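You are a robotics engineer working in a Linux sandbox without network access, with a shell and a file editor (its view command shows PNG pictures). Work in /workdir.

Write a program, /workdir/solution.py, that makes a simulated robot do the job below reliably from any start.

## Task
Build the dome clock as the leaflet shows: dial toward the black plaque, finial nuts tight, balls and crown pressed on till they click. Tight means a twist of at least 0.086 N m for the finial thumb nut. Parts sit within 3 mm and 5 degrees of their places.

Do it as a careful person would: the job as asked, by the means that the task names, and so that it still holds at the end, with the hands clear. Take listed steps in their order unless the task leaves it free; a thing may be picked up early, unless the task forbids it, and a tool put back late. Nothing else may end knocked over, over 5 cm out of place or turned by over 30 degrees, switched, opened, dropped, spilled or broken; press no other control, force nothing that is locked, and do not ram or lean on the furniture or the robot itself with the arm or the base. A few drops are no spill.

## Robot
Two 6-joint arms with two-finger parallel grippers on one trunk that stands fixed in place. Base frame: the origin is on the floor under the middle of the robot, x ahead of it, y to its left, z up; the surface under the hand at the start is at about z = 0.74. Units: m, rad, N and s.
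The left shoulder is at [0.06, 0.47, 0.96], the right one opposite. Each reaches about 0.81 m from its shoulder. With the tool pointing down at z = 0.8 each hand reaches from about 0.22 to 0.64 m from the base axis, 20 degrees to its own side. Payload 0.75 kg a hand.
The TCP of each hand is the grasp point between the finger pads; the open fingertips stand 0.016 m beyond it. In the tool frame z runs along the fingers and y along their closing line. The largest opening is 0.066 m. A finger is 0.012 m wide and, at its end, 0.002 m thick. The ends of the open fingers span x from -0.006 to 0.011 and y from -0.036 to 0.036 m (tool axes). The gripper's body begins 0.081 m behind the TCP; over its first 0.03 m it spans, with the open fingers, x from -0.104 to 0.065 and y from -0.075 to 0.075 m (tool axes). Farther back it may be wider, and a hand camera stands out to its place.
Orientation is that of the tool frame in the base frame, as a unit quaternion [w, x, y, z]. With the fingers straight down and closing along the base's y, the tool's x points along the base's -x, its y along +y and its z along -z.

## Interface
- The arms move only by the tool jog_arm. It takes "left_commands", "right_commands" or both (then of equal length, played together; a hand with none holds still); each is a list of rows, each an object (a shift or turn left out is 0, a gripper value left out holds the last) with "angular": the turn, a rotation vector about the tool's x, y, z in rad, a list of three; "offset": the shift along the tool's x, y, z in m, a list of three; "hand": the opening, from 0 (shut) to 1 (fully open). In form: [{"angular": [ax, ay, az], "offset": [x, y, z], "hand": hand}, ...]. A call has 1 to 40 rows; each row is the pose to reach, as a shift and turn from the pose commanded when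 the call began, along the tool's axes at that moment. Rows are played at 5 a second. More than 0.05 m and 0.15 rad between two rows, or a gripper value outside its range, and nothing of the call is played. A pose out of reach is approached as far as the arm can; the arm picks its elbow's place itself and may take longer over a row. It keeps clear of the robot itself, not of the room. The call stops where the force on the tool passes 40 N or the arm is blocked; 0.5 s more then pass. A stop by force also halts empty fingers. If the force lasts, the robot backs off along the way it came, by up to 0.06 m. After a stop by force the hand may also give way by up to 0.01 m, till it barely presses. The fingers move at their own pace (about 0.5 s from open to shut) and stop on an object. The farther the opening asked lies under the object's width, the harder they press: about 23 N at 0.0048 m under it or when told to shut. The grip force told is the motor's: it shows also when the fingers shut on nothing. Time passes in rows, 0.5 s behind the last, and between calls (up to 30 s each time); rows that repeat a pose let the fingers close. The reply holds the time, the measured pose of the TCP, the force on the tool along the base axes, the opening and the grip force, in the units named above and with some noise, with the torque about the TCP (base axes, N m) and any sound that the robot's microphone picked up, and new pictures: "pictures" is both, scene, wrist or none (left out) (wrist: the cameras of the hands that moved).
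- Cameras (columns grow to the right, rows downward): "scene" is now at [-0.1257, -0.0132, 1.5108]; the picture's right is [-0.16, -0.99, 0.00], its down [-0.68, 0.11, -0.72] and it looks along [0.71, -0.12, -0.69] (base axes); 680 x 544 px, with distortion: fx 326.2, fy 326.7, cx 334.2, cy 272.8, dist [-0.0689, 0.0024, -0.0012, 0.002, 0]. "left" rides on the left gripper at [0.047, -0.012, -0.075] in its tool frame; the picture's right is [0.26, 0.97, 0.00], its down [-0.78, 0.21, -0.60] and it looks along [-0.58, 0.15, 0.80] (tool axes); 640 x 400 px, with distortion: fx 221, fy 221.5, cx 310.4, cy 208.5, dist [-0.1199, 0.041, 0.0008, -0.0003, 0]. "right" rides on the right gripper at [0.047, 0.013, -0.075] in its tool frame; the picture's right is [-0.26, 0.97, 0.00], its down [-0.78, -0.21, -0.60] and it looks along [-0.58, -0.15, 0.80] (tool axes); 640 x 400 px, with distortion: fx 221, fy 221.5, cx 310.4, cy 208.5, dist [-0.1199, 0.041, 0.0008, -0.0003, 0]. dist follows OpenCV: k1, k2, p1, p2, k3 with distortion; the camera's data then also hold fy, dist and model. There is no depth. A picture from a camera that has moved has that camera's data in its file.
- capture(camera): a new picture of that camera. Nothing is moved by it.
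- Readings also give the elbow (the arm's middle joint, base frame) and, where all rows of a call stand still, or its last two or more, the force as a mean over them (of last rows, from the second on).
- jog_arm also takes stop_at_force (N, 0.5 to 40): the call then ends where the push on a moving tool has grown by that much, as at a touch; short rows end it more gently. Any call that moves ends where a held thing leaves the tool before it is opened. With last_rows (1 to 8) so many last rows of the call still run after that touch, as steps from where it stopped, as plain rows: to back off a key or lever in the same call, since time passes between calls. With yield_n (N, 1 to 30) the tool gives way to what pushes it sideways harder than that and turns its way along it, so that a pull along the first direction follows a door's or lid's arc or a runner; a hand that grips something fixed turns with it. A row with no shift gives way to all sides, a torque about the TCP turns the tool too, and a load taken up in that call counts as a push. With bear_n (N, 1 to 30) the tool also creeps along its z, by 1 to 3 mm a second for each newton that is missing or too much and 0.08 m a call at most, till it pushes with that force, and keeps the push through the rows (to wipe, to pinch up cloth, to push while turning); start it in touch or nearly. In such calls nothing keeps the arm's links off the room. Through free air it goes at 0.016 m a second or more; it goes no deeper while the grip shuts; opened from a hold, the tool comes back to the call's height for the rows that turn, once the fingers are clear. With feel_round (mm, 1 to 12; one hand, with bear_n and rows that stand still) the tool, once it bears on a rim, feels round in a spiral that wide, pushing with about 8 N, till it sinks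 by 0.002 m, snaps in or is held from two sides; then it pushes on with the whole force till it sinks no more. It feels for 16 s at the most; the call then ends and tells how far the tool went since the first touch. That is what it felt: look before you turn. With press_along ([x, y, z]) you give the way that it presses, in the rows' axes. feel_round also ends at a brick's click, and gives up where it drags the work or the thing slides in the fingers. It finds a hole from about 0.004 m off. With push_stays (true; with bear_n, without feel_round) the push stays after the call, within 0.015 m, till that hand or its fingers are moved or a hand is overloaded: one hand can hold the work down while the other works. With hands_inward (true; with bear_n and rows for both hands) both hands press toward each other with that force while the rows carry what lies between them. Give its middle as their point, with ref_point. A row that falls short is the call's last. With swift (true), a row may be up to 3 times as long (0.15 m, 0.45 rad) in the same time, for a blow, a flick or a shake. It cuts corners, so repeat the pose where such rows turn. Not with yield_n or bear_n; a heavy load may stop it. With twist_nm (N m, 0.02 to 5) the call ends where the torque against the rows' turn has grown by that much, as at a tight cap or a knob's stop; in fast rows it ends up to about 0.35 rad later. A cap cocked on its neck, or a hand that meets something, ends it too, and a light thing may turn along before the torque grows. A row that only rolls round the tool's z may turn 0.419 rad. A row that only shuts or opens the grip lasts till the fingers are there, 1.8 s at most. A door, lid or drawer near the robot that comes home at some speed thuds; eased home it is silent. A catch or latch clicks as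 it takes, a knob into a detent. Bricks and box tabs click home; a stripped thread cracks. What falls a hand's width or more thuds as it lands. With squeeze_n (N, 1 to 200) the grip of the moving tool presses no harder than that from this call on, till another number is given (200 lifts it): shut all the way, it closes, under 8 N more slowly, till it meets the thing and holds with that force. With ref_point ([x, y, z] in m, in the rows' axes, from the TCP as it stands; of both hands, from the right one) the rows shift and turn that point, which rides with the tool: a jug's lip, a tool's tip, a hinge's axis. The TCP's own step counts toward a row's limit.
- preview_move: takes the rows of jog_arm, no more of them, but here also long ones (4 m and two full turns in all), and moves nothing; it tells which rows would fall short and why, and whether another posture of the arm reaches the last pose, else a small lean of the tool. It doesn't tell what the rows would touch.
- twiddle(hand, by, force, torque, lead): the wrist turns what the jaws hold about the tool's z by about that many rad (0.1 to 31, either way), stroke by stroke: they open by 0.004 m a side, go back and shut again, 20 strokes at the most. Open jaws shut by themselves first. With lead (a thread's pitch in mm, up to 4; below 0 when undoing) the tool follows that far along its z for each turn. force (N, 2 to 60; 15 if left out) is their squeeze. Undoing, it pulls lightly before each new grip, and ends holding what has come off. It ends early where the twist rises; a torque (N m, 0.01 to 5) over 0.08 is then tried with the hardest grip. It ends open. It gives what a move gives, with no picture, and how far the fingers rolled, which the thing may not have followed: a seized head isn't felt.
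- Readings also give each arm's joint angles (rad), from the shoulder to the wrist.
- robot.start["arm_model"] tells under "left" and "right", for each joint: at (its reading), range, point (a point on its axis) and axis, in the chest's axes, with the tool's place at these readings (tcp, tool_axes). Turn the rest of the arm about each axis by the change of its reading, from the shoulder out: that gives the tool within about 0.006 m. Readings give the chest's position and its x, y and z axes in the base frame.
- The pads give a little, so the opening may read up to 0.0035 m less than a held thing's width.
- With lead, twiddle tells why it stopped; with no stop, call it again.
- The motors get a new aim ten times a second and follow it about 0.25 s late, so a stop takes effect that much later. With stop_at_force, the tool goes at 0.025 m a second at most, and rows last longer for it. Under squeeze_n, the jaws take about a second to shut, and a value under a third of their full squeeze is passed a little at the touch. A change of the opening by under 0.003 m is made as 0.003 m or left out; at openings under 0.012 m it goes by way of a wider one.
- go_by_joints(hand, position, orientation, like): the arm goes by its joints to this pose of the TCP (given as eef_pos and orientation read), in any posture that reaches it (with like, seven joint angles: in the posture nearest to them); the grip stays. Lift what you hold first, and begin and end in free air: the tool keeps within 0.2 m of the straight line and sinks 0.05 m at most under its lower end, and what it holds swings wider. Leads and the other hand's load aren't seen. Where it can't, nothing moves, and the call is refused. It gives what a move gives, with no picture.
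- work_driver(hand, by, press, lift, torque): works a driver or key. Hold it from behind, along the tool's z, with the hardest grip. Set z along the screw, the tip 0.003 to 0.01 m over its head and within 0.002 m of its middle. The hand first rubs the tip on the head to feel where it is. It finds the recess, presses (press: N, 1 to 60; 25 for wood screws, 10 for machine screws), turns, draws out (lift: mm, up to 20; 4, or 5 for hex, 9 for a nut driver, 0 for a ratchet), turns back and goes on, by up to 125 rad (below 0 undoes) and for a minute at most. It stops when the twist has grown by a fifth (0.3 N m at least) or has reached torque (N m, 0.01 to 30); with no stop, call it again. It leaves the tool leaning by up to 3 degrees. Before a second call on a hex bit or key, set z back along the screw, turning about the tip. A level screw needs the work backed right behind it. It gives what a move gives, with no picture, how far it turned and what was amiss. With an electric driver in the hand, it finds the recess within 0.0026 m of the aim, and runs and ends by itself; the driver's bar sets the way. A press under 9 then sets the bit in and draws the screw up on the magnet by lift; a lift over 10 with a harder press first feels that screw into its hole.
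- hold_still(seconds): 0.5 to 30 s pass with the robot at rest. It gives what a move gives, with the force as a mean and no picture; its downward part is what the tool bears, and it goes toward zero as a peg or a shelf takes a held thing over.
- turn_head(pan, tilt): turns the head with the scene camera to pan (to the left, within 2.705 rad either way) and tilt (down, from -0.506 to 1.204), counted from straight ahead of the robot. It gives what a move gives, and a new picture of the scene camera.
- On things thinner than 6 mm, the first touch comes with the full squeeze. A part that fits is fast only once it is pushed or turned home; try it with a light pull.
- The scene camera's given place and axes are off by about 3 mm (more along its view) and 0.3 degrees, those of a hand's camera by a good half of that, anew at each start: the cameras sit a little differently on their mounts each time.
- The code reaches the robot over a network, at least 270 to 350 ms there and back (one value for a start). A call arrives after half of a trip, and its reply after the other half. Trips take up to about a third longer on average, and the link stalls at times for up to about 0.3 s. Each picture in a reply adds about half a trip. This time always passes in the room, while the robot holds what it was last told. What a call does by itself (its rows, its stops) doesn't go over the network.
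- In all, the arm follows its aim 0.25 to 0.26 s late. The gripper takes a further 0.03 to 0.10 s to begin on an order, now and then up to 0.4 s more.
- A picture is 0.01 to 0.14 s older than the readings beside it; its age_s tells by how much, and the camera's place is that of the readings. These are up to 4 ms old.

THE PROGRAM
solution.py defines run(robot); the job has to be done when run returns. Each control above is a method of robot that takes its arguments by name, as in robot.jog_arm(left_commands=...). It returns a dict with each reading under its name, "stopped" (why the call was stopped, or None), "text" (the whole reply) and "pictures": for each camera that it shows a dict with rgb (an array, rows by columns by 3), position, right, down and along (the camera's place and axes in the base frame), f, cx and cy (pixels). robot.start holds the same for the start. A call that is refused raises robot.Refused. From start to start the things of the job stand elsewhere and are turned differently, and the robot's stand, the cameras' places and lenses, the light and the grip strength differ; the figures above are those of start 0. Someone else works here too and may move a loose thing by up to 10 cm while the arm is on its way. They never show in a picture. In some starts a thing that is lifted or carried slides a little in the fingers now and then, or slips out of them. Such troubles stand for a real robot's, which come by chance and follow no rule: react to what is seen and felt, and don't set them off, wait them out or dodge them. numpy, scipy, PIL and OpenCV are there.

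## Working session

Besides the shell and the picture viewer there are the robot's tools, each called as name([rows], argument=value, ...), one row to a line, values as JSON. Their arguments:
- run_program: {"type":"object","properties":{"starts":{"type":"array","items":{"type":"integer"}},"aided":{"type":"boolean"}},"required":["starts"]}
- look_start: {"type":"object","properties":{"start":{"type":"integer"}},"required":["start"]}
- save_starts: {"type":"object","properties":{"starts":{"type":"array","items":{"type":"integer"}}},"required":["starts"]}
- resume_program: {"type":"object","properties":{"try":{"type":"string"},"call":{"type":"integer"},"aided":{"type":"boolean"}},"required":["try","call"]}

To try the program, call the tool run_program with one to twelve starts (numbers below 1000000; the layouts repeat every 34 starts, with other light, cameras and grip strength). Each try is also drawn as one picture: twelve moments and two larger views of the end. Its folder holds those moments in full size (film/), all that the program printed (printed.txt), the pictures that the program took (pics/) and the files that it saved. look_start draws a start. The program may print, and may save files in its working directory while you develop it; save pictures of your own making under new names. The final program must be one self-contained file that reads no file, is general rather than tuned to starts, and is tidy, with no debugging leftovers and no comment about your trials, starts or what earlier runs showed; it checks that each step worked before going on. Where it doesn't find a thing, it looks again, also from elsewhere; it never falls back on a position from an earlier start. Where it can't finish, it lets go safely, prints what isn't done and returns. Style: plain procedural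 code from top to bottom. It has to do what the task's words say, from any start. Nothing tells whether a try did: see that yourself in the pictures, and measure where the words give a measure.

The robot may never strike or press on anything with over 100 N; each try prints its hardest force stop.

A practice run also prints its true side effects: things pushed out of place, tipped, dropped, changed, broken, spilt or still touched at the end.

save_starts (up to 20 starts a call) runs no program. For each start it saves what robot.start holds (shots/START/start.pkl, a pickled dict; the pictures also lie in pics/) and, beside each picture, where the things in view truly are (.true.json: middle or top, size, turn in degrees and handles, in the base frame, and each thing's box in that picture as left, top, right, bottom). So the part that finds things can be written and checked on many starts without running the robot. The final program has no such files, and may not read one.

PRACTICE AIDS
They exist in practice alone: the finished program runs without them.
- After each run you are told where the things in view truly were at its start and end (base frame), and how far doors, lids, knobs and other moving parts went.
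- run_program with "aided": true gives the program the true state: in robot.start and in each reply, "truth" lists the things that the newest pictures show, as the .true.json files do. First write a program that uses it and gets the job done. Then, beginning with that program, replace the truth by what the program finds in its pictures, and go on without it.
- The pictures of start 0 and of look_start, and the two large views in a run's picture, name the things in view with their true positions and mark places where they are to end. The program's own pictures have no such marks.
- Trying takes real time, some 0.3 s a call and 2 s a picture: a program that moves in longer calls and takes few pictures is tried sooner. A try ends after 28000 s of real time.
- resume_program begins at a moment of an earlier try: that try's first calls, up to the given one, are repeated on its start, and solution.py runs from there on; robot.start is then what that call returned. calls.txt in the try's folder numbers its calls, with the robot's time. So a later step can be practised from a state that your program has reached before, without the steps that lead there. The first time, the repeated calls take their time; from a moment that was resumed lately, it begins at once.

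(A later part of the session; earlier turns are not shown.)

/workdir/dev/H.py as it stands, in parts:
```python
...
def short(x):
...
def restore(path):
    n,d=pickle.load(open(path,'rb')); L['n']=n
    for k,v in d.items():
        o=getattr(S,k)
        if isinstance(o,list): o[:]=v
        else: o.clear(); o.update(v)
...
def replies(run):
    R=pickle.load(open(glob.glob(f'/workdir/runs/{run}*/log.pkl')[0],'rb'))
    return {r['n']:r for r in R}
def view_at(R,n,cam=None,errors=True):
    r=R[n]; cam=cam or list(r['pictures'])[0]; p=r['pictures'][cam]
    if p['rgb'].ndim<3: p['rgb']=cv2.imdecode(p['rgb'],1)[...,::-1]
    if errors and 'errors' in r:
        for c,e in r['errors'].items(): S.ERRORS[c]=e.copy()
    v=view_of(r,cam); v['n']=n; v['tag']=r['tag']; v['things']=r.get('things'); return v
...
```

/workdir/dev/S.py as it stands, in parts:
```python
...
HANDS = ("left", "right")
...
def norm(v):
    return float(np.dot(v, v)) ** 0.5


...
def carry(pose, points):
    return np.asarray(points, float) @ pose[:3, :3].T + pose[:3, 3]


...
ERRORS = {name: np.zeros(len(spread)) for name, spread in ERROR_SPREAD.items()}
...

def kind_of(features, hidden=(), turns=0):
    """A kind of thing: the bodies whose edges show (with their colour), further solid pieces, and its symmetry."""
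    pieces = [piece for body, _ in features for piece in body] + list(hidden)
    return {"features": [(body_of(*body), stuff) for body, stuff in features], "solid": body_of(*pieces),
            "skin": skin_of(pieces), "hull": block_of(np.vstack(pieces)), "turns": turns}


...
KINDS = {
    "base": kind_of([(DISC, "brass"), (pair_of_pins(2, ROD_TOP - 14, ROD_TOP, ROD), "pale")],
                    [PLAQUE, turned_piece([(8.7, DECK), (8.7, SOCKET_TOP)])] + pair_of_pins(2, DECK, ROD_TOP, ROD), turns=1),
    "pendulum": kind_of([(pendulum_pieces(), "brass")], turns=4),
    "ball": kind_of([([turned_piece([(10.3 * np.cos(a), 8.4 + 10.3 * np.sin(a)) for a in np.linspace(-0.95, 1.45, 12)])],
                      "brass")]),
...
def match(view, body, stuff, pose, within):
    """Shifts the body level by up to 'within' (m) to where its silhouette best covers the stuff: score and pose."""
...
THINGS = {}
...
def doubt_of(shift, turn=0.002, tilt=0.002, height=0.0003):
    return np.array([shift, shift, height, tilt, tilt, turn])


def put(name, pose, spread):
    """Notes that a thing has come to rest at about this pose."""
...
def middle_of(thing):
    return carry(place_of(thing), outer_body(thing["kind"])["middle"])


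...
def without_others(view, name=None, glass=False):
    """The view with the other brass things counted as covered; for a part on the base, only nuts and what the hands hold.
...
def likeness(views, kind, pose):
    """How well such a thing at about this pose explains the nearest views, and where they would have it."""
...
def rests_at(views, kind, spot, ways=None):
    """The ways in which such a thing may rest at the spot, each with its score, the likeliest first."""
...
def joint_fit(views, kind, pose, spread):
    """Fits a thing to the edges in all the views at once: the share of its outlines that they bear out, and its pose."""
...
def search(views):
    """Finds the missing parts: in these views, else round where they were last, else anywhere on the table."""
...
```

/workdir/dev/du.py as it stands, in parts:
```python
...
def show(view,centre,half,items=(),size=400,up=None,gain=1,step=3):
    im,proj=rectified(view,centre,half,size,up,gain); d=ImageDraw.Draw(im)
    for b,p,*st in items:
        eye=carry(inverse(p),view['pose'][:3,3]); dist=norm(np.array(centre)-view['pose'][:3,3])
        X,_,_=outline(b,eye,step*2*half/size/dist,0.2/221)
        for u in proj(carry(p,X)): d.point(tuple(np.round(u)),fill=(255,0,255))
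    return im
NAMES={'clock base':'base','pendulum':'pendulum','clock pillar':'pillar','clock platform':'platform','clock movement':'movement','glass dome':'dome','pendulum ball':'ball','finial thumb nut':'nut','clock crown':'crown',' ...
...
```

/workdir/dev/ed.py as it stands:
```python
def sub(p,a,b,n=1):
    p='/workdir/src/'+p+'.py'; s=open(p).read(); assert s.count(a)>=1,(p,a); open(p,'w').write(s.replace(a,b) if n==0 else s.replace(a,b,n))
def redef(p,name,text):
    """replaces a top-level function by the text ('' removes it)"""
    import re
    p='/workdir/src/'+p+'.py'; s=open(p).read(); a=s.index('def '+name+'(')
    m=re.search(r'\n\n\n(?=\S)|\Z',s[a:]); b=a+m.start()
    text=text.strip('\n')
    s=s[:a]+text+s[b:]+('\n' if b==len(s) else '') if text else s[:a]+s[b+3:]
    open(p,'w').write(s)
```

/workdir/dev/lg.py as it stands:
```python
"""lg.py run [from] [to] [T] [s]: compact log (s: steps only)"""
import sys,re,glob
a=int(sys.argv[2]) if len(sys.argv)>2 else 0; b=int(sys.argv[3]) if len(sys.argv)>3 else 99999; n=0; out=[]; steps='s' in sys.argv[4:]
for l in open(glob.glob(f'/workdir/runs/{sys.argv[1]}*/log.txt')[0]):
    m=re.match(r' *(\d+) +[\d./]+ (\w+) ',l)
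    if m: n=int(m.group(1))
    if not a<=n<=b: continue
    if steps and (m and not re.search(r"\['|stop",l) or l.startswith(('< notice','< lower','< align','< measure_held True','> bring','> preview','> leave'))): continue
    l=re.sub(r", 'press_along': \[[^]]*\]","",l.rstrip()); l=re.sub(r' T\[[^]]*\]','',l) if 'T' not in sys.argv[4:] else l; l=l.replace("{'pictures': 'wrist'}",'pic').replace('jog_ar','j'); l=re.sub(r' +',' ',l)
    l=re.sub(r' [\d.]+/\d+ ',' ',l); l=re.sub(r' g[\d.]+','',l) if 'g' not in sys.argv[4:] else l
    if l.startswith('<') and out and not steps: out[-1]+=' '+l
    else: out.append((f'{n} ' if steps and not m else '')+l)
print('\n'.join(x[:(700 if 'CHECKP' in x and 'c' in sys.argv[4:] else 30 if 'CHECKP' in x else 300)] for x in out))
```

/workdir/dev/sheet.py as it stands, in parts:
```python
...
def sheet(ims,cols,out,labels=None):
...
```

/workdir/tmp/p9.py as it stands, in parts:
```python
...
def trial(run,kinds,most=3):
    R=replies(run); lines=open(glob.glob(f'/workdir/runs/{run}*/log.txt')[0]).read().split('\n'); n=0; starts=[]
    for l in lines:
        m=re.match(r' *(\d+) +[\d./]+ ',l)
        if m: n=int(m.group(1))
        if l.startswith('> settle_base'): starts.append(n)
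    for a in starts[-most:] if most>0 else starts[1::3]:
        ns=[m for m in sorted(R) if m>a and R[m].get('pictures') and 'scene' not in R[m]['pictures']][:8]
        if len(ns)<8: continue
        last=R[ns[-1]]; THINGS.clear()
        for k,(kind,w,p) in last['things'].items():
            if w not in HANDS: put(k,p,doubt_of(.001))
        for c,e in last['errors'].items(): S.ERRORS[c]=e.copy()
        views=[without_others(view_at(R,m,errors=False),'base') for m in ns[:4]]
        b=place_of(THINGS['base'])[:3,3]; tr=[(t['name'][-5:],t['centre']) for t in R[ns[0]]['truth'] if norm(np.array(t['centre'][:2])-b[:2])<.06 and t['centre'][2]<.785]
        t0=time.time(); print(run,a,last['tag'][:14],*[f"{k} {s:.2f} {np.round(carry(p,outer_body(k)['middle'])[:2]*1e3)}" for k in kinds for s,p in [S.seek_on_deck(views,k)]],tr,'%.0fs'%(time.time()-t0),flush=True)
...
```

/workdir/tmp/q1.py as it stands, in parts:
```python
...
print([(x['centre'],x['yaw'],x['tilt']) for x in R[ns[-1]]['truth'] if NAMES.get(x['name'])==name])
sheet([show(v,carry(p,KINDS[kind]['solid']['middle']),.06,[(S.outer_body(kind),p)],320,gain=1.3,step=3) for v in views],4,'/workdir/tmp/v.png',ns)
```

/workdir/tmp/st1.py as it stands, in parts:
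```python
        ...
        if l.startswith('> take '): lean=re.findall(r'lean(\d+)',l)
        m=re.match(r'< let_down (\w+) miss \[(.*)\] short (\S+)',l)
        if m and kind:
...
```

```bash
cd /workdir/dev; grep -n "stopped" ../runs/043_start402/log.txt | grep -i "passe\|40 N\|over" | cut -c1-330 | head; grep -n "stopped" ../runs/043_start408/log.txt | grep -i "passe\|40 N\|over"| cut -c1-330 | head -4; python lg.py 043_start402 195 225 | cut -c1-220; python lg.py 043_start408 1385 1405 | cut -c1-220
```

```text
559: 214  502.1/821 jog_ar5 R [477.7 -51.6 871.9] F[-2.5, -3.4, -1.1] T[0.03, -0.03, -0.04] w66.0 g0.0  stopped in row 5 (right hand): the force on the tool passed its limit at 56 N (the readings are from after the stop); the commanded pose is now the measured one ['stops so far: 1, the hardest at 56 N', 'stopped in row 5 (right
563: 217  506.8/824 jog_ar5 R [477.6 -52.  871.8] F[-4.0, -2.8, -0.3] T[0.06, 0.0, -0.02] w66.0 g0.0  stopped in row 4 (right hand): the force on the tool passed its limit at 58 N (the readings are from after the stop); the commanded pose is now the measured one ['stops so far: 2, the hardest at 58 N', 'stopped in row 4 (right h
565: 219  510.6/826 jog_ar14 R [477.6 -52.  872.1] F[-0.5, -1.7, 0.8] T[-0.03, 0.0, 0.0] w66.0 g0.0  stopped in row 10 (right hand): the force on the tool passed its limit at 49 N (the readings are from after the stop); the commanded pose is now the measured one ['stops so far: 3, the hardest at 58 N', 'stopped in row 10 (right 
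647: 329  690.9/918 jog_ar5 R [404.3 -13.7 860.3] F[-0.4, 0.3, -1.7] T[-0.03, -0.04, 0.0] w65.9 g0.0  stopped in row 5 (right hand): the force on the tool passed its limit at 43 N (the readings are from after the stop); the commanded pose is now the measured one ['stops so far: 1, the hardest at 43 N', 'stopped in row 5 (right h
 195 j7 R [ 609.7 -114.4 1036.1] F[-7.7, -4.6, -6.5] w23.3
 196 j1 R [ 609.7 -114.3 1036.2] F[-6.4, -4.2, -5.7] w23.3 pic < measure_held True [145.3 -0. 171. ]y-142.8t139.5
> set_down dome <r c0.9 lean40 lean40>
> bring dome <r c0.9 lean40 lean40> [ 510. -450. 740.]y-15.0t0.0
 197 j38 R [ 507.6 -450.8 1039.2] F[3.7, -0.1, -2.5] w23.3
 198 j1 R [ 507.4 -450.8 1039.2] F[3.8, 0.3, -3.9] w23.3 pic < notice movement pendulum < measure_held True [145.3 0.1 171.1]y-142.8t139.5
 199 j4 R [ 507.4 -449.5 987.8] F[0.4, 0.1, -2.0] w23.3
 200 j2 R [ 509.8 -451.7 974.9] F[0.1, 0.2, -1.6] w23.3
 201 j3 R [ 510.4 -449.8 968.9] F[-0.1, -0.4, -2.0] w23.3
 202 j2 R [ 510.3 -449.4 966.1] F[0.6, 0.1, -2.2] w23.3
 203 j2 R [ 510.8 -449.7 964.8] F[1.3, -0.5, 0.5] w23.3
 204 j2 R [ 511. -449.6 964.8] F[0.5, 0.5, 0.1] w23.3 < lower True miss [-2. -0.5 -0.4]
 205 j2 R [ 511.1 -449.6 964.7] F[1.4, -0.7, -0.2] w32.3
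 206 j4 R [ 511.8 -449.7 986. ] F[0.8, -0.4, -1.9] w32.3
 207 j5 R [ 510.6 -451.5 1054.9] F[-0.1, 0.0, -1.8] w32.3
 208 j2 R [ 510.9 -452.8 1056.7] F[2.0, 0.4, -1.6] w66.0
 209 j1 R [ 510.9 -452.8 1057. ] F[1.6, 0.3, -0.4] w66.0 pic < notice movement dome
> drag <r c0.3 lean15>
 210 go_by_0 R [475.5 -54.1 867.3] F[-4.9, -5.0, 0.5] w66.0
 211 j1 R [476. -54.1 867.6] F[-4.4, -5.2, 1.2] w66.0 pic < notice base platform movement pendulum ball3
 212 j3 R [475.4 -52.8 888.1] F[3.3, 4.1, -1.1] w66.0
 213 j2 R [475.7 -51.9 889.8] F[1.6, 2.3, -1.6] w66.0
 214 j5 R [477.7 -51.6 871.9] F[-2.5, -3.4, -1.1] w66.0 stopped in row 5 (right hand): the force on the tool passed its limit at 56 N (the readings are from after the stop); the commanded pose is now the measured one ['s
 215 go_by_0 R [477.5 -52.1 871.3] F[-0.1, -0.8, 3.8] w66.0 ['stops so far: 1, the hardest at 56 N']
 216 j1 R [477.5 -52. 871.3] F[0.2, 0.4, 2.4] w65.8 pic ['stops so far: 1, the hardest at 56 N'] < notice base movement pendulum ball3
 217 j5 R [477.6 -52. 871.8] F[-4.0, -2.8, -0.3] w66.0 stopped in row 4 (right hand): the force on the tool passed its limit at 58 N (the readings are from after the stop); the commanded pose is now the measured one ['st
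 218 go_by_0 R [478. -51.7 871.8] F[1.8, 3.0, 8.7] w66.0 ['stops so far: 2, the hardest at 58 N']
 219 j14 R [477.6 -52. 872.1] F[-0.5, -1.7, 0.8] w66.0 stopped in row 10 (right hand): the force on the tool passed its limit at 49 N (the readings are from after the stop); the commanded pose is now the measured one ['s
 220 go_by_0 R [477.8 -51.8 872.2] F[0.8, 1.1, 5.2] w66.0 ['stops so far: 3, the hardest at 58 N']
 221 j2 R [477.2 -53.3 869.2] F[-0.2, 0.6, 0.8] w0.0 ['stops so far: 3, the hardest at 58 N']
 222 j2 R [474.6 -48. 869.4] F[0.5, 1.9, 0.6] w65.3 ['stops so far: 3, the hardest at 58 N']
!! 222 At placing the base: the fingers didn't shut on the base.
> stand_back
 223 go_by_0 R [473.6 -47.8 869.2] F[-1.8, 0.0, -0.8] w65.8 ['stops so far: 3, the hardest at 58 N']
 224 j2 R [473.8 -47.1 868.9] F[1.2, 1.3, -1.0] w66.0 ['stops so far: 3, the hardest at 58 N']
 225 j4 R [473.5 -47.2 879.9] F[0.2, 0.0, -2.0] w66.0 ['stops so far: 3, the hardest at 58 N']
1385 go_by_0 R [381.6 -22.4 913.9] F[5.4, 5.5, -0.9] w65.9 ['stops so far: 1, the hardest at 43 N']
1386 j1 R [382.3 -23.3 914.1] F[4.3, 5.4, -0.2] w65.9 pic ['stops so far: 1, the hardest at 43 N'] < notice base
1387 go_by_0 R [ 207.7 -456.3 1113.7] F[2.2, 0.5, 2.0] w65.9 ['stops so far: 1, the hardest at 43 N']
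1388 go_by_0 L [380.9 24.3 905.2] F[-3.2, 3.2, 0.6] w65.7 ['stops so far: 1, the hardest at 43 N']
1389 j1 L [381.1 23.6 904.7] F[-3.8, 3.8, 0.5] w65.7 pic ['stops so far: 1, the hardest at 43 N'] < notice base < notice platform < notice platform < find_turn 2 [378. -13.7 838.7]y84.4t0.0 < examine [378. -13.7 838.7]y8
> seat_part movement platform [1] 0.0100 0.0700
> preview <r c0.4 lean15 lean15>
1390 go_by_0 L [ 209.1 451.4 1117.1] F[0.7, -0.7, 2.7] w65.7 ['stops so far: 1, the hardest at 43 N']
1391 go_by_0 R [369.3 -12.7 939.1] F[-3.2, -6.3, -1.0] w65.9 ['stops so far: 1, the hardest at 43 N']
1392 j1 R [369.6 -12.4 939.3] F[-2.9, -4.7, -0.2] w65.9 pic ['stops so far: 1, the hardest at 43 N'] < notice board base platform movement block crown
> take movement <r c0.4 lean15 lean15>
1393 go_by_0 R [ 343.1 -239.1 868.1] F[3.0, 2.7, -1.2] w65.9 ['stops so far: 1, the hardest at 43 N']
1394 j1 R [ 342.9 -239.2 868.1] F[3.2, 2.4, -1.2] w65.9 pic ['stops so far: 1, the hardest at 43 N'] < notice movement block crown
1395 j2 R [ 342.9 -239.2 868.5] F[3.3, 2.6, -0.5] w60.9 ['stops so far: 1, the hardest at 43 N']
1396 j4 R [ 341. -238.6 823.9] F[-0.4, 0.1, 1.1] w60.9 ['stops so far: 1, the hardest at 43 N']
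1397 j1 R [ 340.8 -238.6 823.8] F[-0.1, 0.4, 0.7] w60.9 pic ['stops so far: 1, the hardest at 43 N'] < notice movement block
1398 j2 R [ 342.2 -237.7 808.1] F[-0.7, 0.5, 1.5] w60.9 ['stops so far: 1, the hardest at 43 N']
1399 j3 R [ 343. -237.6 801. ] F[0.1, 0.1, 1.1] w60.9 ['stops so far: 1, the hardest at 43 N']
1400 j2 R [ 343.2 -237.4 794.6] F[0.7, -0.1, 1.1] w60.9 ['stops so far: 1, the hardest at 43 N']
1401 j2 R [ 342.3 -238.5 789.7] F[0.1, 0.5, 1.4] w60.9 ['stops so far: 1, the hardest at 43 N'] < lower True miss [ 0. 0.3 -0.6]
1402 j2 R [ 342.1 -238.8 789.3] F[0.9, 1.8, 9.5] w50.6 ['stops so far: 1, the hardest at 43 N']
1403 j2 R [ 342.7 -239.1 789.4] F[0.1, -0.2, -0.3] w60.7 ['stops so far: 1, the hardest at 43 N']
!! 1403 At the movement: the fingers didn't shut on the movement.
> stand_back
1404 go_by_0 R [ 342.7 -239.1 789.3] F[0.4, 0.5, 0.7] w60.7 ['stops so far: 1, the hardest at 43 N']
1405 j2 R [ 342.7 -239.1 789.3] F[0.5, 0.2, 0.4] w60.7 ['stops so far: 1, the hardest at 43 N']
```

```bash
cd /workdir/dev; python lg.py 043_start408 318 345 | cut -c1-200 | sed 's/\[.stops so far[^]]*\]//'; python lg.py 043_start402 225 262 s | cut -c1-160; cat ../src/f_motion.py; python - <<'E'
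from H import *
for run,ns in (('043_start402',(209,211,216,222)),('043_start408',(322,326,327,331))):
  R=replies(run)
  for n in ns:
    if n in R and R[n].get('truth'): print(run,n,[(x['centre'],x['yaw']) for x in R[n]['truth'] if NAMES.get(x['name'])=='base'], R[n].get('things') and short(R[n]['things']['base'][2]))
E
```

```text
 318 go_by_0 L [414.8 58.4 895.8] F[-3.9, 3.5, -0.1] w65.7
 319 j1 L [415.1 58.1 896. ] F[-5.0, 2.9, 0.2] w65.7 pic
 320 go_by_0 L [414.8 58.7 945.7] F[-0.1, 0.1, -2.2] w65.7
 321 go_by_0 L [297. 33. 947.1] F[1.1, -4.0, 0.0] w65.7
 322 go_by_0 L [296.9 33.7 875.9] F[0.9, -0.8, 1.4] w65.7
 323 j1 L [296.2 33.8 874.2] F[0.2, 0.3, 0.2] w65.7 pic < notice board base platform crown nut1 ball1 ball2 ball4 < notice board base platform ball2 ball4 < notice base movement block crown nut2 ball1
> drag <r c0.2 lean15>
 324 go_by_0 L [ 209.8 452.5 1117.4] F[1.0, -2.2, 2.7] w65.7
 325 go_by_0 R [396.4 -18.6 866.3] F[-3.0, -5.1, -0.3] w65.9
 326 j1 R [396.7 -18.3 866.2] F[-2.4, -4.7, 0.0] w65.9 pic < notice board base platform ball1 ball2 ball4
 327 j3 R [396.1 -17.4 887.1] F[0.4, 0.7, -2.2] w65.9
 328 j2 R [396.1 -17.1 887.6] F[0.3, 0.6, -2.3] w65.9
 329 j5 R [404.3 -13.7 860.3] F[-0.4, 0.3, -1.7] w65.9 stopped in row 5 (right hand): the force on the tool passed its limit at 43 N (the readings are from after the stop); the commanded pose is now t
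 330 go_by_0 R [404.7 -14.9 858.6] F[0.4, 0.3, 1.8] w65.9 
 331 j1 R [404.3 -15.4 858.3] F[-1.6, -1.0, 0.7] w65.9 pic  < notice board base platform ball2 ball4
 332 j4 R [398.7 -19.4 805.5] F[0.4, 1.3, 1.3] w65.9 
 333 j3 R [399.3 -20.2 798.5] F[1.0, 1.1, 0.8] w65.9 
 334 j2 R [399.3 -20.3 791.6] F[-0.1, -0.5, 1.4] w65.9 
 335 j2 R [399. -21.1 786.1] F[-2.6, -4.1, 4.5] w65.9  < lower True miss [0.1 1.8 0.6]
 336 j2 R [399.2 -21.1 786.1] F[-3.9, -4.0, 4.4] w60.1 
 337 j8 R [397.9 -23.2 786.4] F[3.8, 2.7, -5.9] w60.1 
 338 j8 R [389.8 -25.1 786.1] F[-1.1, -5.1, 1.8] w60.1 
 339 j8 R [379.7 -23.8 786.2] F[-2.2, -7.7, 1.6] w59.6 
 340 j2 R [379.6 -23.5 786.4] F[-5.0, -10.4, 0.9] w59.6 
 341 j2 R [379.5 -23.5 786.4] F[-0.4, -0.4, 1.9] w59.6 
 342 j2 R [379.7 -23. 786.4] F[1.2, 3.0, -0.4] w65.9 
 343 j4 R [379.2 -24.2 797.2] F[-0.9, 0.0, -2.5] w65.9 
 344 j6 R [379.7 -23.1 864.3] F[-0.2, -0.7, -2.7] w65.9 
> settle_base 0.6981
 345 go_by_0 R [379.3 -23.6 911.3] F[-0.3, 0.0, -1.7] w65.9 
 225 j4 R [473.5 -47.2 879.9] F[0.2, 0.0, -2.0] w66.0 ['stops so far: 3, the hardest at 58 N']
 226 j3 R [473.2 -48.2 908.2] F[0.4, 1.0, -2.2] w66.0 ['stops so far: 3, the hardest at 58 N']
226 > take_stock
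 227 go_by_0 R [ 210.2 -455.2 1114.8] F[1.3, 1.8, 1.9] w66.0 ['stops so far: 3, the hardest at 58 N']
 228 turn_h0 {'pan': 0.0, 'tilt': 0.85} ['stops so far: 3, the hardest at 58 N']
228 > settle_base 1.0472
 229 go_by_0 L [439.9 20.7 895.9] F[-3.9, 4.6, -0.2] w66.0 ['stops so far: 3, the hardest at 58 N']
 230 j1 L [440.3 20.4 896.2] F[-4.2, 4.0, -0.4] w66.0 pic ['stops so far: 3, the hardest at 58 N']
 231 go_by_0 L [381.3 -36. 875. ] F[-2.5, 5.6, 1.3] w66.0 ['stops so far: 3, the hardest at 58 N']
 232 j1 L [381.7 -36.4 875.4] F[-0.7, 3.5, 1.5] w66.0 pic ['stops so far: 3, the hardest at 58 N']
 233 go_by_0 L [ 213.7 455. 1117.1] F[2.0, -0.7, 1.9] w66.0 ['stops so far: 3, the hardest at 58 N']
 234 go_by_0 R [ 463.8 -100.4 897.1] F[-3.6, -2.5, 0.9] w66.0 ['stops so far: 3, the hardest at 58 N']
 235 j1 R [ 464.2 -100.1 897.4] F[-2.9, -2.9, 0.3] w66.0 pic ['stops so far: 3, the hardest at 58 N']
 236 go_by_0 R [453.9 -43. 912.7] F[-4.4, -4.8, -0.1] w66.0 ['stops so far: 3, the hardest at 58 N']
 237 j1 R [454.1 -42.9 912.9] F[-4.3, -4.8, -1.3] w66.0 pic ['stops so far: 3, the hardest at 58 N']
237 < find_rods base:l [474.9 -35.6 741.1]y-84.0t0.2
237 > search [1]
237 > drag <r c0.3 lean15>
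 238 go_by_0 R [478.2 -56.4 865.2] F[1.4, 2.4, 0.1] w66.0 ['stops so far: 3, the hardest at 58 N']
 239 j1 R [478.3 -56.6 864.8] F[1.1, 1.6, 1.9] w66.0 pic ['stops so far: 3, the hardest at 58 N']
 240 j3 R [477.1 -57.3 885.5] F[0.2, 0.9, -1.8] w66.0 ['stops so far: 3, the hardest at 58 N']
 241 j2 R [477.1 -57.3 885.9] F[0.0, 0.8, -2.6] w66.0 ['stops so far: 3, the hardest at 58 N']
 242 j5 R [479.5 -56.8 823.1] F[-1.0, -0.7, 1.0] w66.0 ['stops so far: 3, the hardest at 58 N']
 243 j1 R [479.5 -57. 822.7] F[-0.6, -1.0, 0.9] w66.0 pic ['stops so far: 3, the hardest at 58 N']
 244 j2 R [479.7 -56.7 806.9] F[0.5, 0.2, 0.3] w66.0 ['stops so far: 3, the hardest at 58 N']
 245 j3 R [479.1 -57.3 796.4] F[-2.2, -2.1, 2.0] w66.0 ['stops so far: 3, the hardest at 58 N']
 246 j2 R [478.8 -57.6 788.4] F[-4.0, -3.2, 1.6] w66.0 ['stops so far: 3, the hardest at 58 N']
 247 j2 R [480.7 -55.7 786.5] F[-2.9, -1.2, 3.2] w66.0 ['stops so far: 3, the hardest at 58 N']
 248 j2 R [481.1 -56. 786.5] F[-1.5, -1.3, 5.8] w60.1 ['stops so far: 3, the hardest at 58 N']
 249 j5 R [463. -57.6 786.5] F[10.2, 5.8, -2.0] w60.3 ['stops so far: 3, the hardest at 58 N']
 250 j7 R [414.6 -46. 786.4] F[8.3, 3.6, -4.1] w60.1 ['stops so far: 3, the hardest at 58 N']
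 251 j6 R [374.2 -30.9 786.4] F[8.4, 4.0, -1.5] w60.1 ['stops so far: 3, the hardest at 58 N']
 252 j5 R [334.7 -18.8 786.3] F[7.7, 3.9, -3.6] w60.1 ['stops so far: 3, the hardest at 58 N']
 253 j2 R [334.2 -18.8 786.4] F[5.4, 5.5, -3.5] w60.1 ['stops so far: 3, the hardest at 58 N']
 254 j2 R [334. -19. 786.4] F[1.0, 4.0, 1.1] w60.1 ['stops so far: 3, the hardest at 58 N']
 255 j2 R [334.8 -18.2 786.7] F[0.5, 0.4, 0.5] w66.0 ['stops so far: 3, the hardest at 58 N']
 256 j4 R [335.7 -15.9 799.6] F[2.4, 3.3, -0.3] w66.0 ['stops so far: 3, the hardest at 58 N']
 257 j6 R [334.8 -18.9 866.4] F[0.5, 0.7, -2.4] w66.0 ['stops so far: 3, the hardest at 58 N']
257 > settle_base 0.6981
 258 go_by_0 R [306.3 -6.2 911.4] F[0.9, -0.4, -1.3] w66.0 ['stops so far: 3, the hardest at 58 N']
 259 j1 R [306.1 -6.1 911.9] F[0.6, -0.1, -1.9] w66.0 pic ['stops so far: 3, the hardest at 58 N']
 260 go_by_0 R [377.9 -41.3 895.8] F[-3.7, -3.4, 0.1] w66.0 ['stops so far: 3, the hardest at 58 N']
 261 j1 R [378. -41.2 895.9] F[-4.8, -3.2, 0.1] w66.0 pic ['stops so far: 3, the hardest at 58 N']
 262 go_by_0 R [ 210.4 -454.9 1114.4] F[1.7, 1.2, 1.5] w66.0 ['stops so far: 3, the hardest at 58 N']


# ---------------------------------------------------------------- moving the soft arms

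NOW = {"robot": None, "reply": None, "part": {}}  # the last reply, and the part that is being put on
WIDEST = 0.066
TOUCH = 3.5
WRIST_DRAG = 0.06  # about the twist that is read while the wrist rolls unhindered
STIFFNESS = np.array([100.0, 300.0, 280.0, 100.0, 90.0, 10.0])
# For each arm: the commanded pose if it is known, what is added to the joints' lead, where each joint stands in its friction
# band (-1 to 1), the point of the tool that is to be placed exactly, and the push that is read in free air.
ARMS = {hand: {"aim": None, "trim": np.zeros(6), "way": np.zeros(6), "point": np.zeros(3), "idle": 0.0} for hand in HANDS}


def order(control, moving=None, **arguments):
    """Calls a control of the robot, and watches for clicks and for what slips from the fingers."""
    reply = NOW["reply"] = getattr(NOW["robot"], control)(**arguments)
    if moving and (reply["stopped"] or "commanded pose is now" in reply["text"] or "robot's body" in reply["text"]):
        ARMS[moving]["aim"] = None
    if any(sound in str(reply.get("heard")) for sound in ("snap", "click")):
        NOW["part"]["clicked"] = True
    for thing in filter(None, map(held_by, HANDS)):
        if not holds(thing["where"], thing["hold"], 0.0015):
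            ARMS[thing["where"]]["aim"] = None
            lose(thing)
            raise RuntimeError("the %s slipped from the fingers" % thing["kind"])
    return reply


def tool_now(hand):
    return true_pose(hand, read_joints(NOW["reply"], hand), read_pose(NOW["reply"], hand))


def joints_now(hand):
    q = read_joints(NOW["reply"], hand)
    fine = true_joints(hand, tool_now(hand), q)
    return q if fine is None or np.abs(fine - q).max() > 0.02 else fine


def width_now(hand):
    return NOW["reply"][hand + "_gripper_width"]


def holds(hand, grip, slack=0.0):
    """True if the fingers' opening is what that grip on a thing makes it."""
    return grip["widths"][0] - slack < width_now(hand) < grip["widths"][1] + slack


def held_by(hand):
    return next((thing for thing in THINGS.values() if thing["where"] == hand), None)


def load_of(hand):
    thing = held_by(hand)
    return thing and (thing["kind"], thing["in_hand"])


def bands(hand, q):
    """The joints sag and stick: the middle and half width of the lead that the command has over them."""
    tool, origins, _ = links(hand, q)
    elbow, out = [norm((point - SHOULDER[hand])[:2]) for point in (origins[2], carry(tool, [0, 0, -0.1]))]
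    middle = np.array([0, 0.0035 - 0.05 * out, 0.03 * (elbow - out), 0, 0, 0]) + ARMS[hand]["trim"]
    return middle, np.array([0.005, 0.002 + 0.5 * np.clip(-middle[1], 0, 0.05), 0.0065, 0.0015, 0.0015, 0.004])


def command_for(hand, q):
    middle, half = bands(hand, q)
    return q + middle + half * ARMS[hand]["way"]


def go(hand, q):
    """Commands these joint angles outright. False if that is refused or stopped."""
    arm, aim = ARMS[hand], tool_at(hand, command_for(hand, q))
    x, y, z, w = Rotation.from_matrix(aim[:3, :3]).as_quat().tolist()
    before, arm["aim"] = arm["aim"], aim
    try:
        order("go_by_joints", hand, hand=hand, position=aim[:3, 3].tolist(), orientation=[w, x, y, z],
              like=np.insert(q, 2, 0.0).tolist())
    except NOW["robot"].Refused:
        arm["aim"] = before
    return arm["aim"] is aim


def aim_of(hand):
    """The commanded pose; a stop leaves it in doubt, so then the arm is first commanded to where it is."""
    if ARMS[hand]["aim"] is None and not go(hand, joints_now(hand)):
        ARMS[hand]["aim"] = read_pose(NOW["reply"], hand)
    return ARMS[hand]["aim"]


def play(hand, aims, opening=None, **options):
    """Sends poses to command as rows, with more between them where they lie far apart. False if that was stopped."""
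    arm, rows = ARMS[hand], []
    for aim in aims:
        last = rows[-1] if rows else aim_of(hand)
        twist = twist_between(last, aim)
        count = int(max(norm(twist[:3]) / 0.045, norm(twist[3:]) / 0.14)) + 1
        rows += [between(last, aim, k / count) for k in range(1, count + 1)]
    while rows and arm["aim"] is not None:
        steps = [inverse(arm["aim"]) @ row for row in rows[:40]]
        count = next((k for k, step in enumerate(steps) if norm(vector_of(step[:3, :3])) > 2.5), len(steps))
        commands = [{"offset": step[:3, 3].tolist(), "angular": vector_of(step[:3, :3]).tolist()} for step in steps[:count]]
        if opening is not None:
            commands[0]["hand"] = float(np.clip(opening / WIDEST, 0, 1))
        more = options if count == len(rows) else dict(options, pictures="none")
        arm["aim"], rows = rows[count - 1], rows[count:]
        if "robot's body" in order("jog_arm", hand, **{hand + "_commands": commands, "pictures": "none", **more})["text"]:
            ROOM["barred"].append((hand, tool_now(hand)))
            raise RuntimeError("the robot's body is in the way of the %s arm" % hand)
    return arm["aim"] is not None


def set_opening(hand, opening, **options):
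    play(hand, [aim_of(hand)] * 2, opening, **options)


def picture(hand):
    play(hand, [aim_of(hand)], pictures="wrist")
    return view_of(NOW["reply"], hand)


def miss(hand, goal):
    """How far the tool's chosen point is from where the goal has it."""
    return carry(goal, ARMS[hand]["point"]) - carry(tool_now(hand), ARMS[hand]["point"])


def steadied(hand, goal):
    """The tool's pose and joints now, with a slight wobble of the wrist from the goal's orientation left out."""
    pose, q = tool_now(hand), joints_now(hand)
    if norm(twist_between(pose, goal)[3:]) < 0.012:
        calm = shifted(goal, -miss(hand, goal))
        calm_q = true_joints(hand, calm, q)
        if calm_q is not None:
            return calm, calm_q
    return pose, q


def slide(hand, goal, pace=0.02, learn=True, **options):
    """One straight move to the goal; what it falls short by is added to later moves."""
    arm, aims = ARMS[hand], []
    start, first = steadied(hand, goal)
    twist, q = twist_between(start, goal), first
    count = int(max(norm(twist[:3]) / pace, norm(twist[3:]) / (4 * pace))) + 1
    for k in range(1, count + 1):
        before, q = q, true_joints(hand, between(start, goal, k / count), q)
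        if q is None:
            raise RuntimeError("a straight move leaves the reach of the %s arm" % hand)
        rate = (q - before) * count
        arm["way"] = arm["way"] + (np.sign(rate) - arm["way"]) * np.interp(np.abs(rate), [0.0005, 0.0015, 0.008], [0, 0.7, 1])
        command = command_for(hand, q)
        aims.append(tool_at(hand, command))
    done = play(hand, aims + aims[-1:], **options)
    if done and learn:
        q = steadied(hand, goal)[1]
        middle, half = bands(hand, q)
        moved = (q - first) * np.sign(rate) > 0.0025
        arm["way"] = np.where(moved, np.sign(rate), np.clip((command - q - middle) / half, -1, 1))
        arm["trim"] = np.clip(arm["trim"] + 0.8 * np.clip(command - command_for(hand, q), -0.02, 0.02), -0.08, 0.08)
        arm["idle"] = NOW["reply"][hand + "_wrist_force"][2]
    return done


def push_now(hand):
    return NOW["reply"][hand + "_wrist_force"][2] - ARMS[hand]["idle"]


def nudge(hand, shift):
    """Lets the wrist, which sticks least, shift the tool's chosen point in all later moves."""
    tool, origins, axes = links(hand, joints_now(hand))
    lever = carry(tool, ARMS[hand]["point"]) - origins[3]
    slopes = np.r_[np.cross(axes[3:], lever).T[:2], [0.1 * axes[3:] @ UP]]
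    ARMS[hand]["trim"][3:] += np.linalg.solve(slopes.T @ slopes + 0.02 ** 2 * np.eye(3), slopes.T @ np.r_[shift[:2], 0])


def sink(hand, goal):
    """A step down on which no big joint turns back. False if the tool then bears on something."""
    q = true_joints(hand, goal, joints_now(hand))
    if q is None:
        raise RuntimeError("the %s arm can't go down there" % hand)
    start = aim_of(hand)
    ARMS[hand]["way"][1] = 1.0
    aim = tool_at(hand, command_for(hand, q))
    count = int(norm(aim[:3, 3] - start[:3, 3]) / 0.006) + 1
    done = play(hand, [between(start, aim, k / count) for k in range(1, count + 1)] + [aim])
    return done and push_now(hand) < TOUCH


def rest(hand, shift=(0, 0), down=0.3, **options):
    """Commands the big joints to stick where they are, and the wrist to shift the tool's chosen point."""
    arm = ARMS[hand]
    arm["trim"][3:], arm["way"] = 0, np.array([0, down, 0, 0, 0, 0])
    nudge(hand, shift)
    return play(hand, [tool_at(hand, command_for(hand, joints_now(hand)))] * 2, **options)


def roll(hand, angle, step=0.4, **options):
    """Turns the tool about its own z. False if that was stopped."""
    count = int(abs(angle) / step) + 1
    rows = [{"angular": [0.0, 0.0, angle * k / count]} for k in range(1, count + 1)]
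    ARMS[hand]["aim"] = spun(aim_of(hand), angle)
    return not order("jog_arm", hand, **{hand + "_commands": rows}, pictures="none", **options)["stopped"]


def press(hand, goal, force, **options):
    """Holds the tool's chosen point over the goal's, at the height it has, and pushes straight down with the force."""
    arm = ARMS[hand]
    q = true_joints(hand, shifted(goal, -miss(hand, goal)[2] * UP), joints_now(hand))
    if q is None:
        raise RuntimeError("the %s arm can't press there" % hand)
    tool, origins, axes = links(hand, q)
    arm["way"] = np.array([0, 1.0, 0, 0, 0, 0])
    torque = np.cross(axes, carry(tool, arm["point"]) - origins) @ (-force * UP)
    return play(hand, [tool_at(hand, command_for(hand, q) + torque / STIFFNESS)] * 3, **options)


def swing(hand, q):
    """Goes by the joints to these angles, in slow rows where that is refused or the heavy dome is carried."""
    aim_of(hand)
    arm, here = ARMS[hand], joints_now(hand)
    arm.update(trim=np.zeros(6), way=np.sign(q - here))
    heavy = bool(held_by(hand)) and held_by(hand)["kind"] == "dome"
    if not heavy and go(hand, q):
        return True
    paces = [0.04, 0.02, 0.04, 0.07, 0.04, 0.07] if heavy else 0.09
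    stops = np.linspace(here, q, int(np.abs((q - here) / paces).max()) + 2)[1:]
    return arm["aim"] is not None and play(hand, [tool_at(hand, command_for(hand, stop)) for stop in [*stops, q]])
043_start402 209 [([0.472, -0.036, 0.796], -85.0)] [475.  -35.4 741. ]y-84.7t0.1
043_start402 211 [([0.472, -0.036, 0.796], -85.0)] [474.8 -35.4 741. ]y-84.8t0.1
043_start402 216 [([0.472, -0.036, 0.796], -85.0)] [474.9 -35.4 741. ]y-84.8t0.2
043_start402 222 [([0.472, -0.036, 0.796], -85.0)] None
043_start408 322 [([0.383, -0.006, 0.796], -42.0)] None
043_start408 326 [([0.383, -0.006, 0.796], -42.0)] [381.9  -6.6 740.4]y-42.4t0.1
043_start408 327 [([0.383, -0.006, 0.796], -42.0)] None
043_start408 331 [([0.383, -0.007, 0.796], -41.0)] [381.9  -6.5 740.4]y-42.4t0.1
```

```bash
cd /workdir/dev; cat > ../tmp/q5.py <<'E'
import sys; sys.path.insert(0,'/workdir/dev')
from H import *
import re
for d in sorted(glob.glob(f'/workdir/runs/{sys.argv[1]}_*')):
    run=os.path.basename(d); R=replies(run); n=0
    for l in open(d+'/log.txt'):
        m=re.match(r' *(\d+) +[\d./]+ ',l)
        if m: n=int(m.group(1))
        if l.startswith('< true_rest'):
            kind=l.split()[2]; p=np.array(re.search(r'\[(.*)\]',l).group(1).split(),float)/1000
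            T=[t for t in R[n].get('truth',[]) if NAMES.get(t['name'])==kind]
            t=T and min(T,key=lambda t:norm(np.array(t['centre'])-p))
            print(run[-3:],n,l[12:].strip(),'|',t and (t['centre'],t['yaw'],t['tilt']))
E
python ../tmp/q5.py 043
```

```text
400 88 movement 4 1.21 [ 456.2 -158.6  754. ]y135.4t90.0 | ([0.43, -0.188, 0.756], 135.0, 90)
400 158 pendulum 4 1.25 [366.9 213.3 740.3]y67.4t0.0 | ([0.367, 0.209, 0.772], -113.0, 0)
400 1210 crown 4 1.25 [298.2 104.5 748.4]y-131.3t90.0 | ([0.31, 0.113, 0.749], -43.0, 90)
401 59 nut 4 1.34 [ 293.4 -390.   748. ]y141.5t90.0 | ([0.297, -0.401, 0.748], -69.0, 90)
401 190 nut 4 1.31 [263.4  28.3 747.7]y128.8t90.0 | ([0.269, 0.018, 0.748], 36.0, 89)
401 286 pendulum 4 1.25 [289.8 227.  740.3]y76.1t0.0 | ([0.286, 0.228, 0.772], -14.0, 0)
401 752 pillar 4 1.27 [403.7 292.9 747.7]y2.3t0.0 | ([0.399, 0.294, 0.783], -90.0, 0)
401 1275 crown 4 1.27 [475.2 -51.3 748.2]y-174.3t90.0 | ([0.489, -0.045, 0.749], 106.0, 90)
402 95 movement 4 1.37 [642.8 -42.  740. ]y159.7t0.0 | ([0.642, -0.04, 0.776], 160.0, 0)
402 311 pendulum 4 1.34 [639.6  38.8 740.3]y18.3t0.0 | ([0.637, 0.038, 0.772], -71.0, 0)
402 920 platform 4 1.19 [568.4 272.8 759.8]y73.9t0.0 | ([0.565, 0.272, 0.766], -107.0, 0)
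402 1384 movement 4 1.27 [637.8 -32.7 740.2]y166.1t0.0 | ([0.636, -0.031, 0.776], 167.0, 0)
402 1450 movement 4 1.28 [617.9 -92.  753.9]y125.6t90.0 | ([0.587, -0.113, 0.756], 125.0, 90)
403 565 pillar 4 1.30 [402.9 271.5 748. ]y1.5t0.0 | ([0.402, 0.269, 0.783], -107.0, 0)
403 746 nut 4 1.35 [ 487.2 -100.7  747.9]y100.8t90.0 | ([0.488, -0.117, 0.748], -167.0, 90)
403 1513 crown 4 1.33 [ 441.1 -107.5  748.4]y-115.6t90.0 | ([0.446, -0.094, 0.749], -26.0, 90)
404 165 pendulum 4 1.23 [449.7 538.9 740.1]y22.2t0.0 | ([0.445, 0.535, 0.772], 22.0, 0)
404 662 platform 4 0.93 [540.8 231.4 751.5]y-88.9t171.5 | ([0.534, 0.228, 0.753], -89.0, 6)
405 89 pendulum 4 1.29 [368.1 208.5 742.1]y-47.9t35.0 | ([0.381, 0.196, 0.768], -138.0, 35)
405 104 nut 4 1.32 [359.1 104.4 747.7]y-18.2t90.0 | ([0.373, 0.1, 0.748], -113.0, 89)
405 137 crown 4 1.29 [384.9 -75.8 748.3]y55.2t90.0 | ([0.375, -0.087, 0.749], -42.0, 90)
405 712 pillar 3 1.30 [371.  453.5 748.2]y2.7t0.0 | ([0.37, 0.454, 0.783], -94.0, 0)
406 202 pendulum 4 1.27 [388.6 308.  748.5]y50.4t0.0 | ([0.39, 0.306, 0.78], -130.0, 0)
406 778 platform 4 0.79 [537.  451.2 752.2]y114.6t173.0 | ([0.534, 0.461, 0.752], -65.0, 7)
406 793 crown 4 1.24 [233.6 -52.5 748.3]y-32.7t90.0 | ([0.22, -0.044, 0.749], -122.0, 90)
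406 849 platform 4 0.76 [538.4 462.6 740. ]y118.3t0.0 | ([0.537, 0.462, 0.751], -65.0, 7)
406 1302 movement 4 1.37 [ 366.9 -304.9  758.3]y16.5t90.0 | ([0.377, -0.34, 0.756], 16.0, 90)
406 1353 movement 4 1.33 [ 431.2 -383.9  758.2]y-133.4t90.0 | ([0.405, -0.36, 0.756], -134.0, 90)
406 1431 movement 4 1.35 [ 504.7 -348.8  758.1]y-59.8t90.0 | ([0.473, -0.368, 0.756], -60.0, 90)
407 599 pillar 4 1.24 [371.8 434.  748.1]y0.2t0.0 | ([0.37, 0.43, 0.783], -113.0, 0)
407 807 nut 4 1.28 [414.1 177.1 747.9]y28.0t90.0 | ([0.398, 0.167, 0.748], -68.0, 90)
407 1249 crown 4 1.26 [ 349.6 -259.3  748.1]y156.8t90.0 | ([0.361, -0.269, 0.749], -113.0, 90)
408 121 pendulum 4 1.29 [462.5  44.4 740.3]y24.7t0.0 | ([0.464, 0.045, 0.772], 25.0, 0)
408 818 pillar 4 1.31 [436.1 224.1 747.9]y3.8t0.0 | ([0.437, 0.225, 0.783], -102.0, 0)
408 945 platform 4 0.80 [497.6 272.5 759.5]y79.0t0.0 | ([0.5, 0.275, 0.766], -99.0, 0)
408 1446 movement 4 1.30 [ 336.9 -241.7  740.1]y120.2t0.0 | ([0.341, -0.24, 0.776], 121.0, 0)
409 606 pillar 3 1.23 [497.3 259.5 747.9]y4.5t0.0 | ([0.497, 0.261, 0.783], -93.0, 0)
409 744 platform 4 0.60 [549.8 283.6 774.3]y-91.0t166.9 | ([0.554, 0.279, 0.766], -94.0, 0)
409 877 nut 4 1.23 [ 320.7 -243.7  747.8]y7.3t90.0 | ([0.309, -0.236, 0.748], -108.0, 89)
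410 87 movement 3 1.15 [371.2 -56.1 762.9]y-48.7t90.2 | ([0.398, -0.03, 0.764], -48.0, 90)
410 187 nut 2 1.33 [442.4 -12.4 747.8]y122.6t90.0 | ([0.429, -0.007, 0.748], 67.0, 87)
410 247 nut 4 1.28 [447.1 -12.7 747.9]y160.7t90.0 | ([0.434, -0.006, 0.748], 65.0, 87)
410 852 platform 4 0.70 [498.4 301.1 759.5]y90.1t0.0 | ([0.493, 0.303, 0.766], -92.0, 0)
410 1287 movement 4 1.35 [ 439.2 -180.2  766.7]y26.5t90.0 | ([0.422, -0.147, 0.767], 27.0, 90)
411 95 nut 4 1.27 [212.2  58.7 748. ]y-49.8t90.0 | ([0.219, 0.046, 0.748], -144.0, 87)
411 1109 movement 4 1.39 [488.2  29.9 740.3]y-15.1t0.0 | ([0.485, 0.026, 0.776], -15.0, 0)
411 1225 crown 4 1.32 [ 355.7 -204.3  748.6]y-157.5t90.0 | ([0.339, -0.216, 0.749], 126.0, 90)
```

```bash
cd /workdir/dev; python - <<'E'
from ed import *
redef('i_finding','true_rest','''
def true_rest(views, kind, spot):
    """How a part lies at the spot by several close views: in one of the usual ways, unless it clearly leans on something."""
    rots = Rotation.random(1500 if KINDS[kind]["turns"] else 300, random_state=0).as_matrix()
    anyhow = rests_at(views, kind, spot, [(rot, 0) for rot in rots if kind != "platform" or rot[2, 2] > 0.5])
    usual = rests_at(views, kind, spot)
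    level = [joint_fit(views, kind, pose, doubt_of(0.002, 0.1, 1e-4, 1e-4)) for _, pose in usual[:8]]
    leaning = [joint_fit(views, kind, pose, doubt_of(0.002, 0.1, 0.1, 0.002)) for _, pose in usual[:3] + anyhow[:12]]
    print([round(float(s),2) for s,_ in level],[round(float(s),2) for s,_ in leaning])
    return max(level + [(score - 0.08, pose) for score, pose in leaning], key=lambda option: option[0])
''')
E
cat > ../tmp/q6.py <<'E'
import sys; sys.path.insert(0,'/workdir/dev')
from H import *
ims=[]; labels=[]
for run,n in (('043_start404',662),('043_start406',778),('043_start406',849),('043_start408',945),('043_start409',744),('043_start410',852)):
    R=replies(run); ns=[m for m in sorted(R) if m<=n and R[m].get('pictures')][-4:]; name=kind='platform'
    restore(glob.glob(f'/workdir/runs/{run}*/ck_5.pkl')[0]); last=R[ns[-1]]; THINGS.clear()
    for k,(kd,w,p) in last['things'].items():
        if w not in HANDS: put(k,p,doubt_of(.001))
    for c,e in last['errors'].items(): S.ERRORS[c]=e.copy()
    views=[view_at(R,m,errors=False) for m in ns]; clear=[S.without_others(v,name,glass=True) for v in views]
    s,p=S.true_rest(clear,kind,middle_of(THINGS[name])[:2]); print(run,n,'%.2f'%s,short(p),[(x['centre'],x['yaw'],x['tilt']) for x in last['truth'] if NAMES.get(x['name'])==name], np.round(S.likeness(clear,kind,p)[0],2))
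    ims+=[show(v,carry(p,KINDS[kind]['solid']['middle']),.075,[(b,p) for b,_ in KINDS[kind]['features']],300,gain=1.0,step=3) for v in views]; labels+=ns
sheet(ims,4,'/workdir/tmp/v.png',labels)
E
python -c "import du"; python ../tmp/q6.py
```

```text
[0.88, 0.54, 0.56, 0.44, 0.44, 0.33, 0.34, 0.3] [0.89, 0.53, 0.58, 0.84, 0.95, 0.7, 0.57, 0.72, 0.7, 0.63, 0.66, 0.64, 0.53, 0.54, 0.67]
043_start404 662 0.88 [543.4 229.7 740.2]y88.4t0.0 [([0.534, 0.228, 0.753], -89.0, 6)] 0.63
[0.75, 0.56, 0.42, 0.38, 0.35, 0.29, 0.3, 0.26] [0.75, 0.56, 0.47, 0.87, 0.55, 0.55, 0.55, 0.68, 0.54, 0.55, 0.69, 0.61, 0.66, 0.57, 0.59]
043_start406 778 0.79 [532.  458.6 750. ]y112.8t12.9 [([0.534, 0.461, 0.752], -65.0, 7)] 0.63
[0.8, 0.57, 0.45, 0.41, 0.36, 0.31, 0.28, 0.23] [0.82, 0.58, 0.46, 0.83, 0.52, 0.59, 0.6, 0.58, 0.56, 0.67, 0.63, 0.53, 0.79, 0.57, 0.56]
043_start406 849 0.80 [538.3 462.4 740.1]y118.3t0.0 [([0.537, 0.462, 0.751], -65.0, 7)] 0.58
[0.77, 0.68, 0.51, 0.43, 0.34, 0.35, 0.32, 0.28] [0.8, 0.66, 0.52, 0.65, 0.77, 0.6, 0.58, 0.6, 0.61, 0.51, 0.58, 0.52, 0.5, 0.52, 0.54]
043_start408 945 0.77 [497.2 272.6 759.5]y78.0t0.0 [([0.5, 0.275, 0.766], -99.0, 0)] 0.59
[0.57, 0.6, 0.48, 0.4, 0.37, 0.35, 0.29, 0.3] [0.58, 0.62, 0.46, 0.51, 0.5, 0.57, 0.53, 0.59, 0.55, 0.6, 0.54, 0.59, 0.48, 0.55, 0.51]
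043_start409 744 0.60 [559.6 275.4 759.5]y76.1t0.0 [([0.554, 0.279, 0.766], -94.0, 0)] 0.54
[0.73, 0.53, 0.53, 0.4, 0.43, 0.26, 0.28, 0.33] [0.85, 0.55, 0.53, 0.55, 0.82, 0.5, 0.7, 0.49, 0.46, 0.45, 0.56, 0.46, 0.45, 0.53, 0.5]
043_start410 852 0.77 [497.5 301.2 759.6]y90.2t6.4 [([0.493, 0.303, 0.766], -92.0, 0)] 0.61
```

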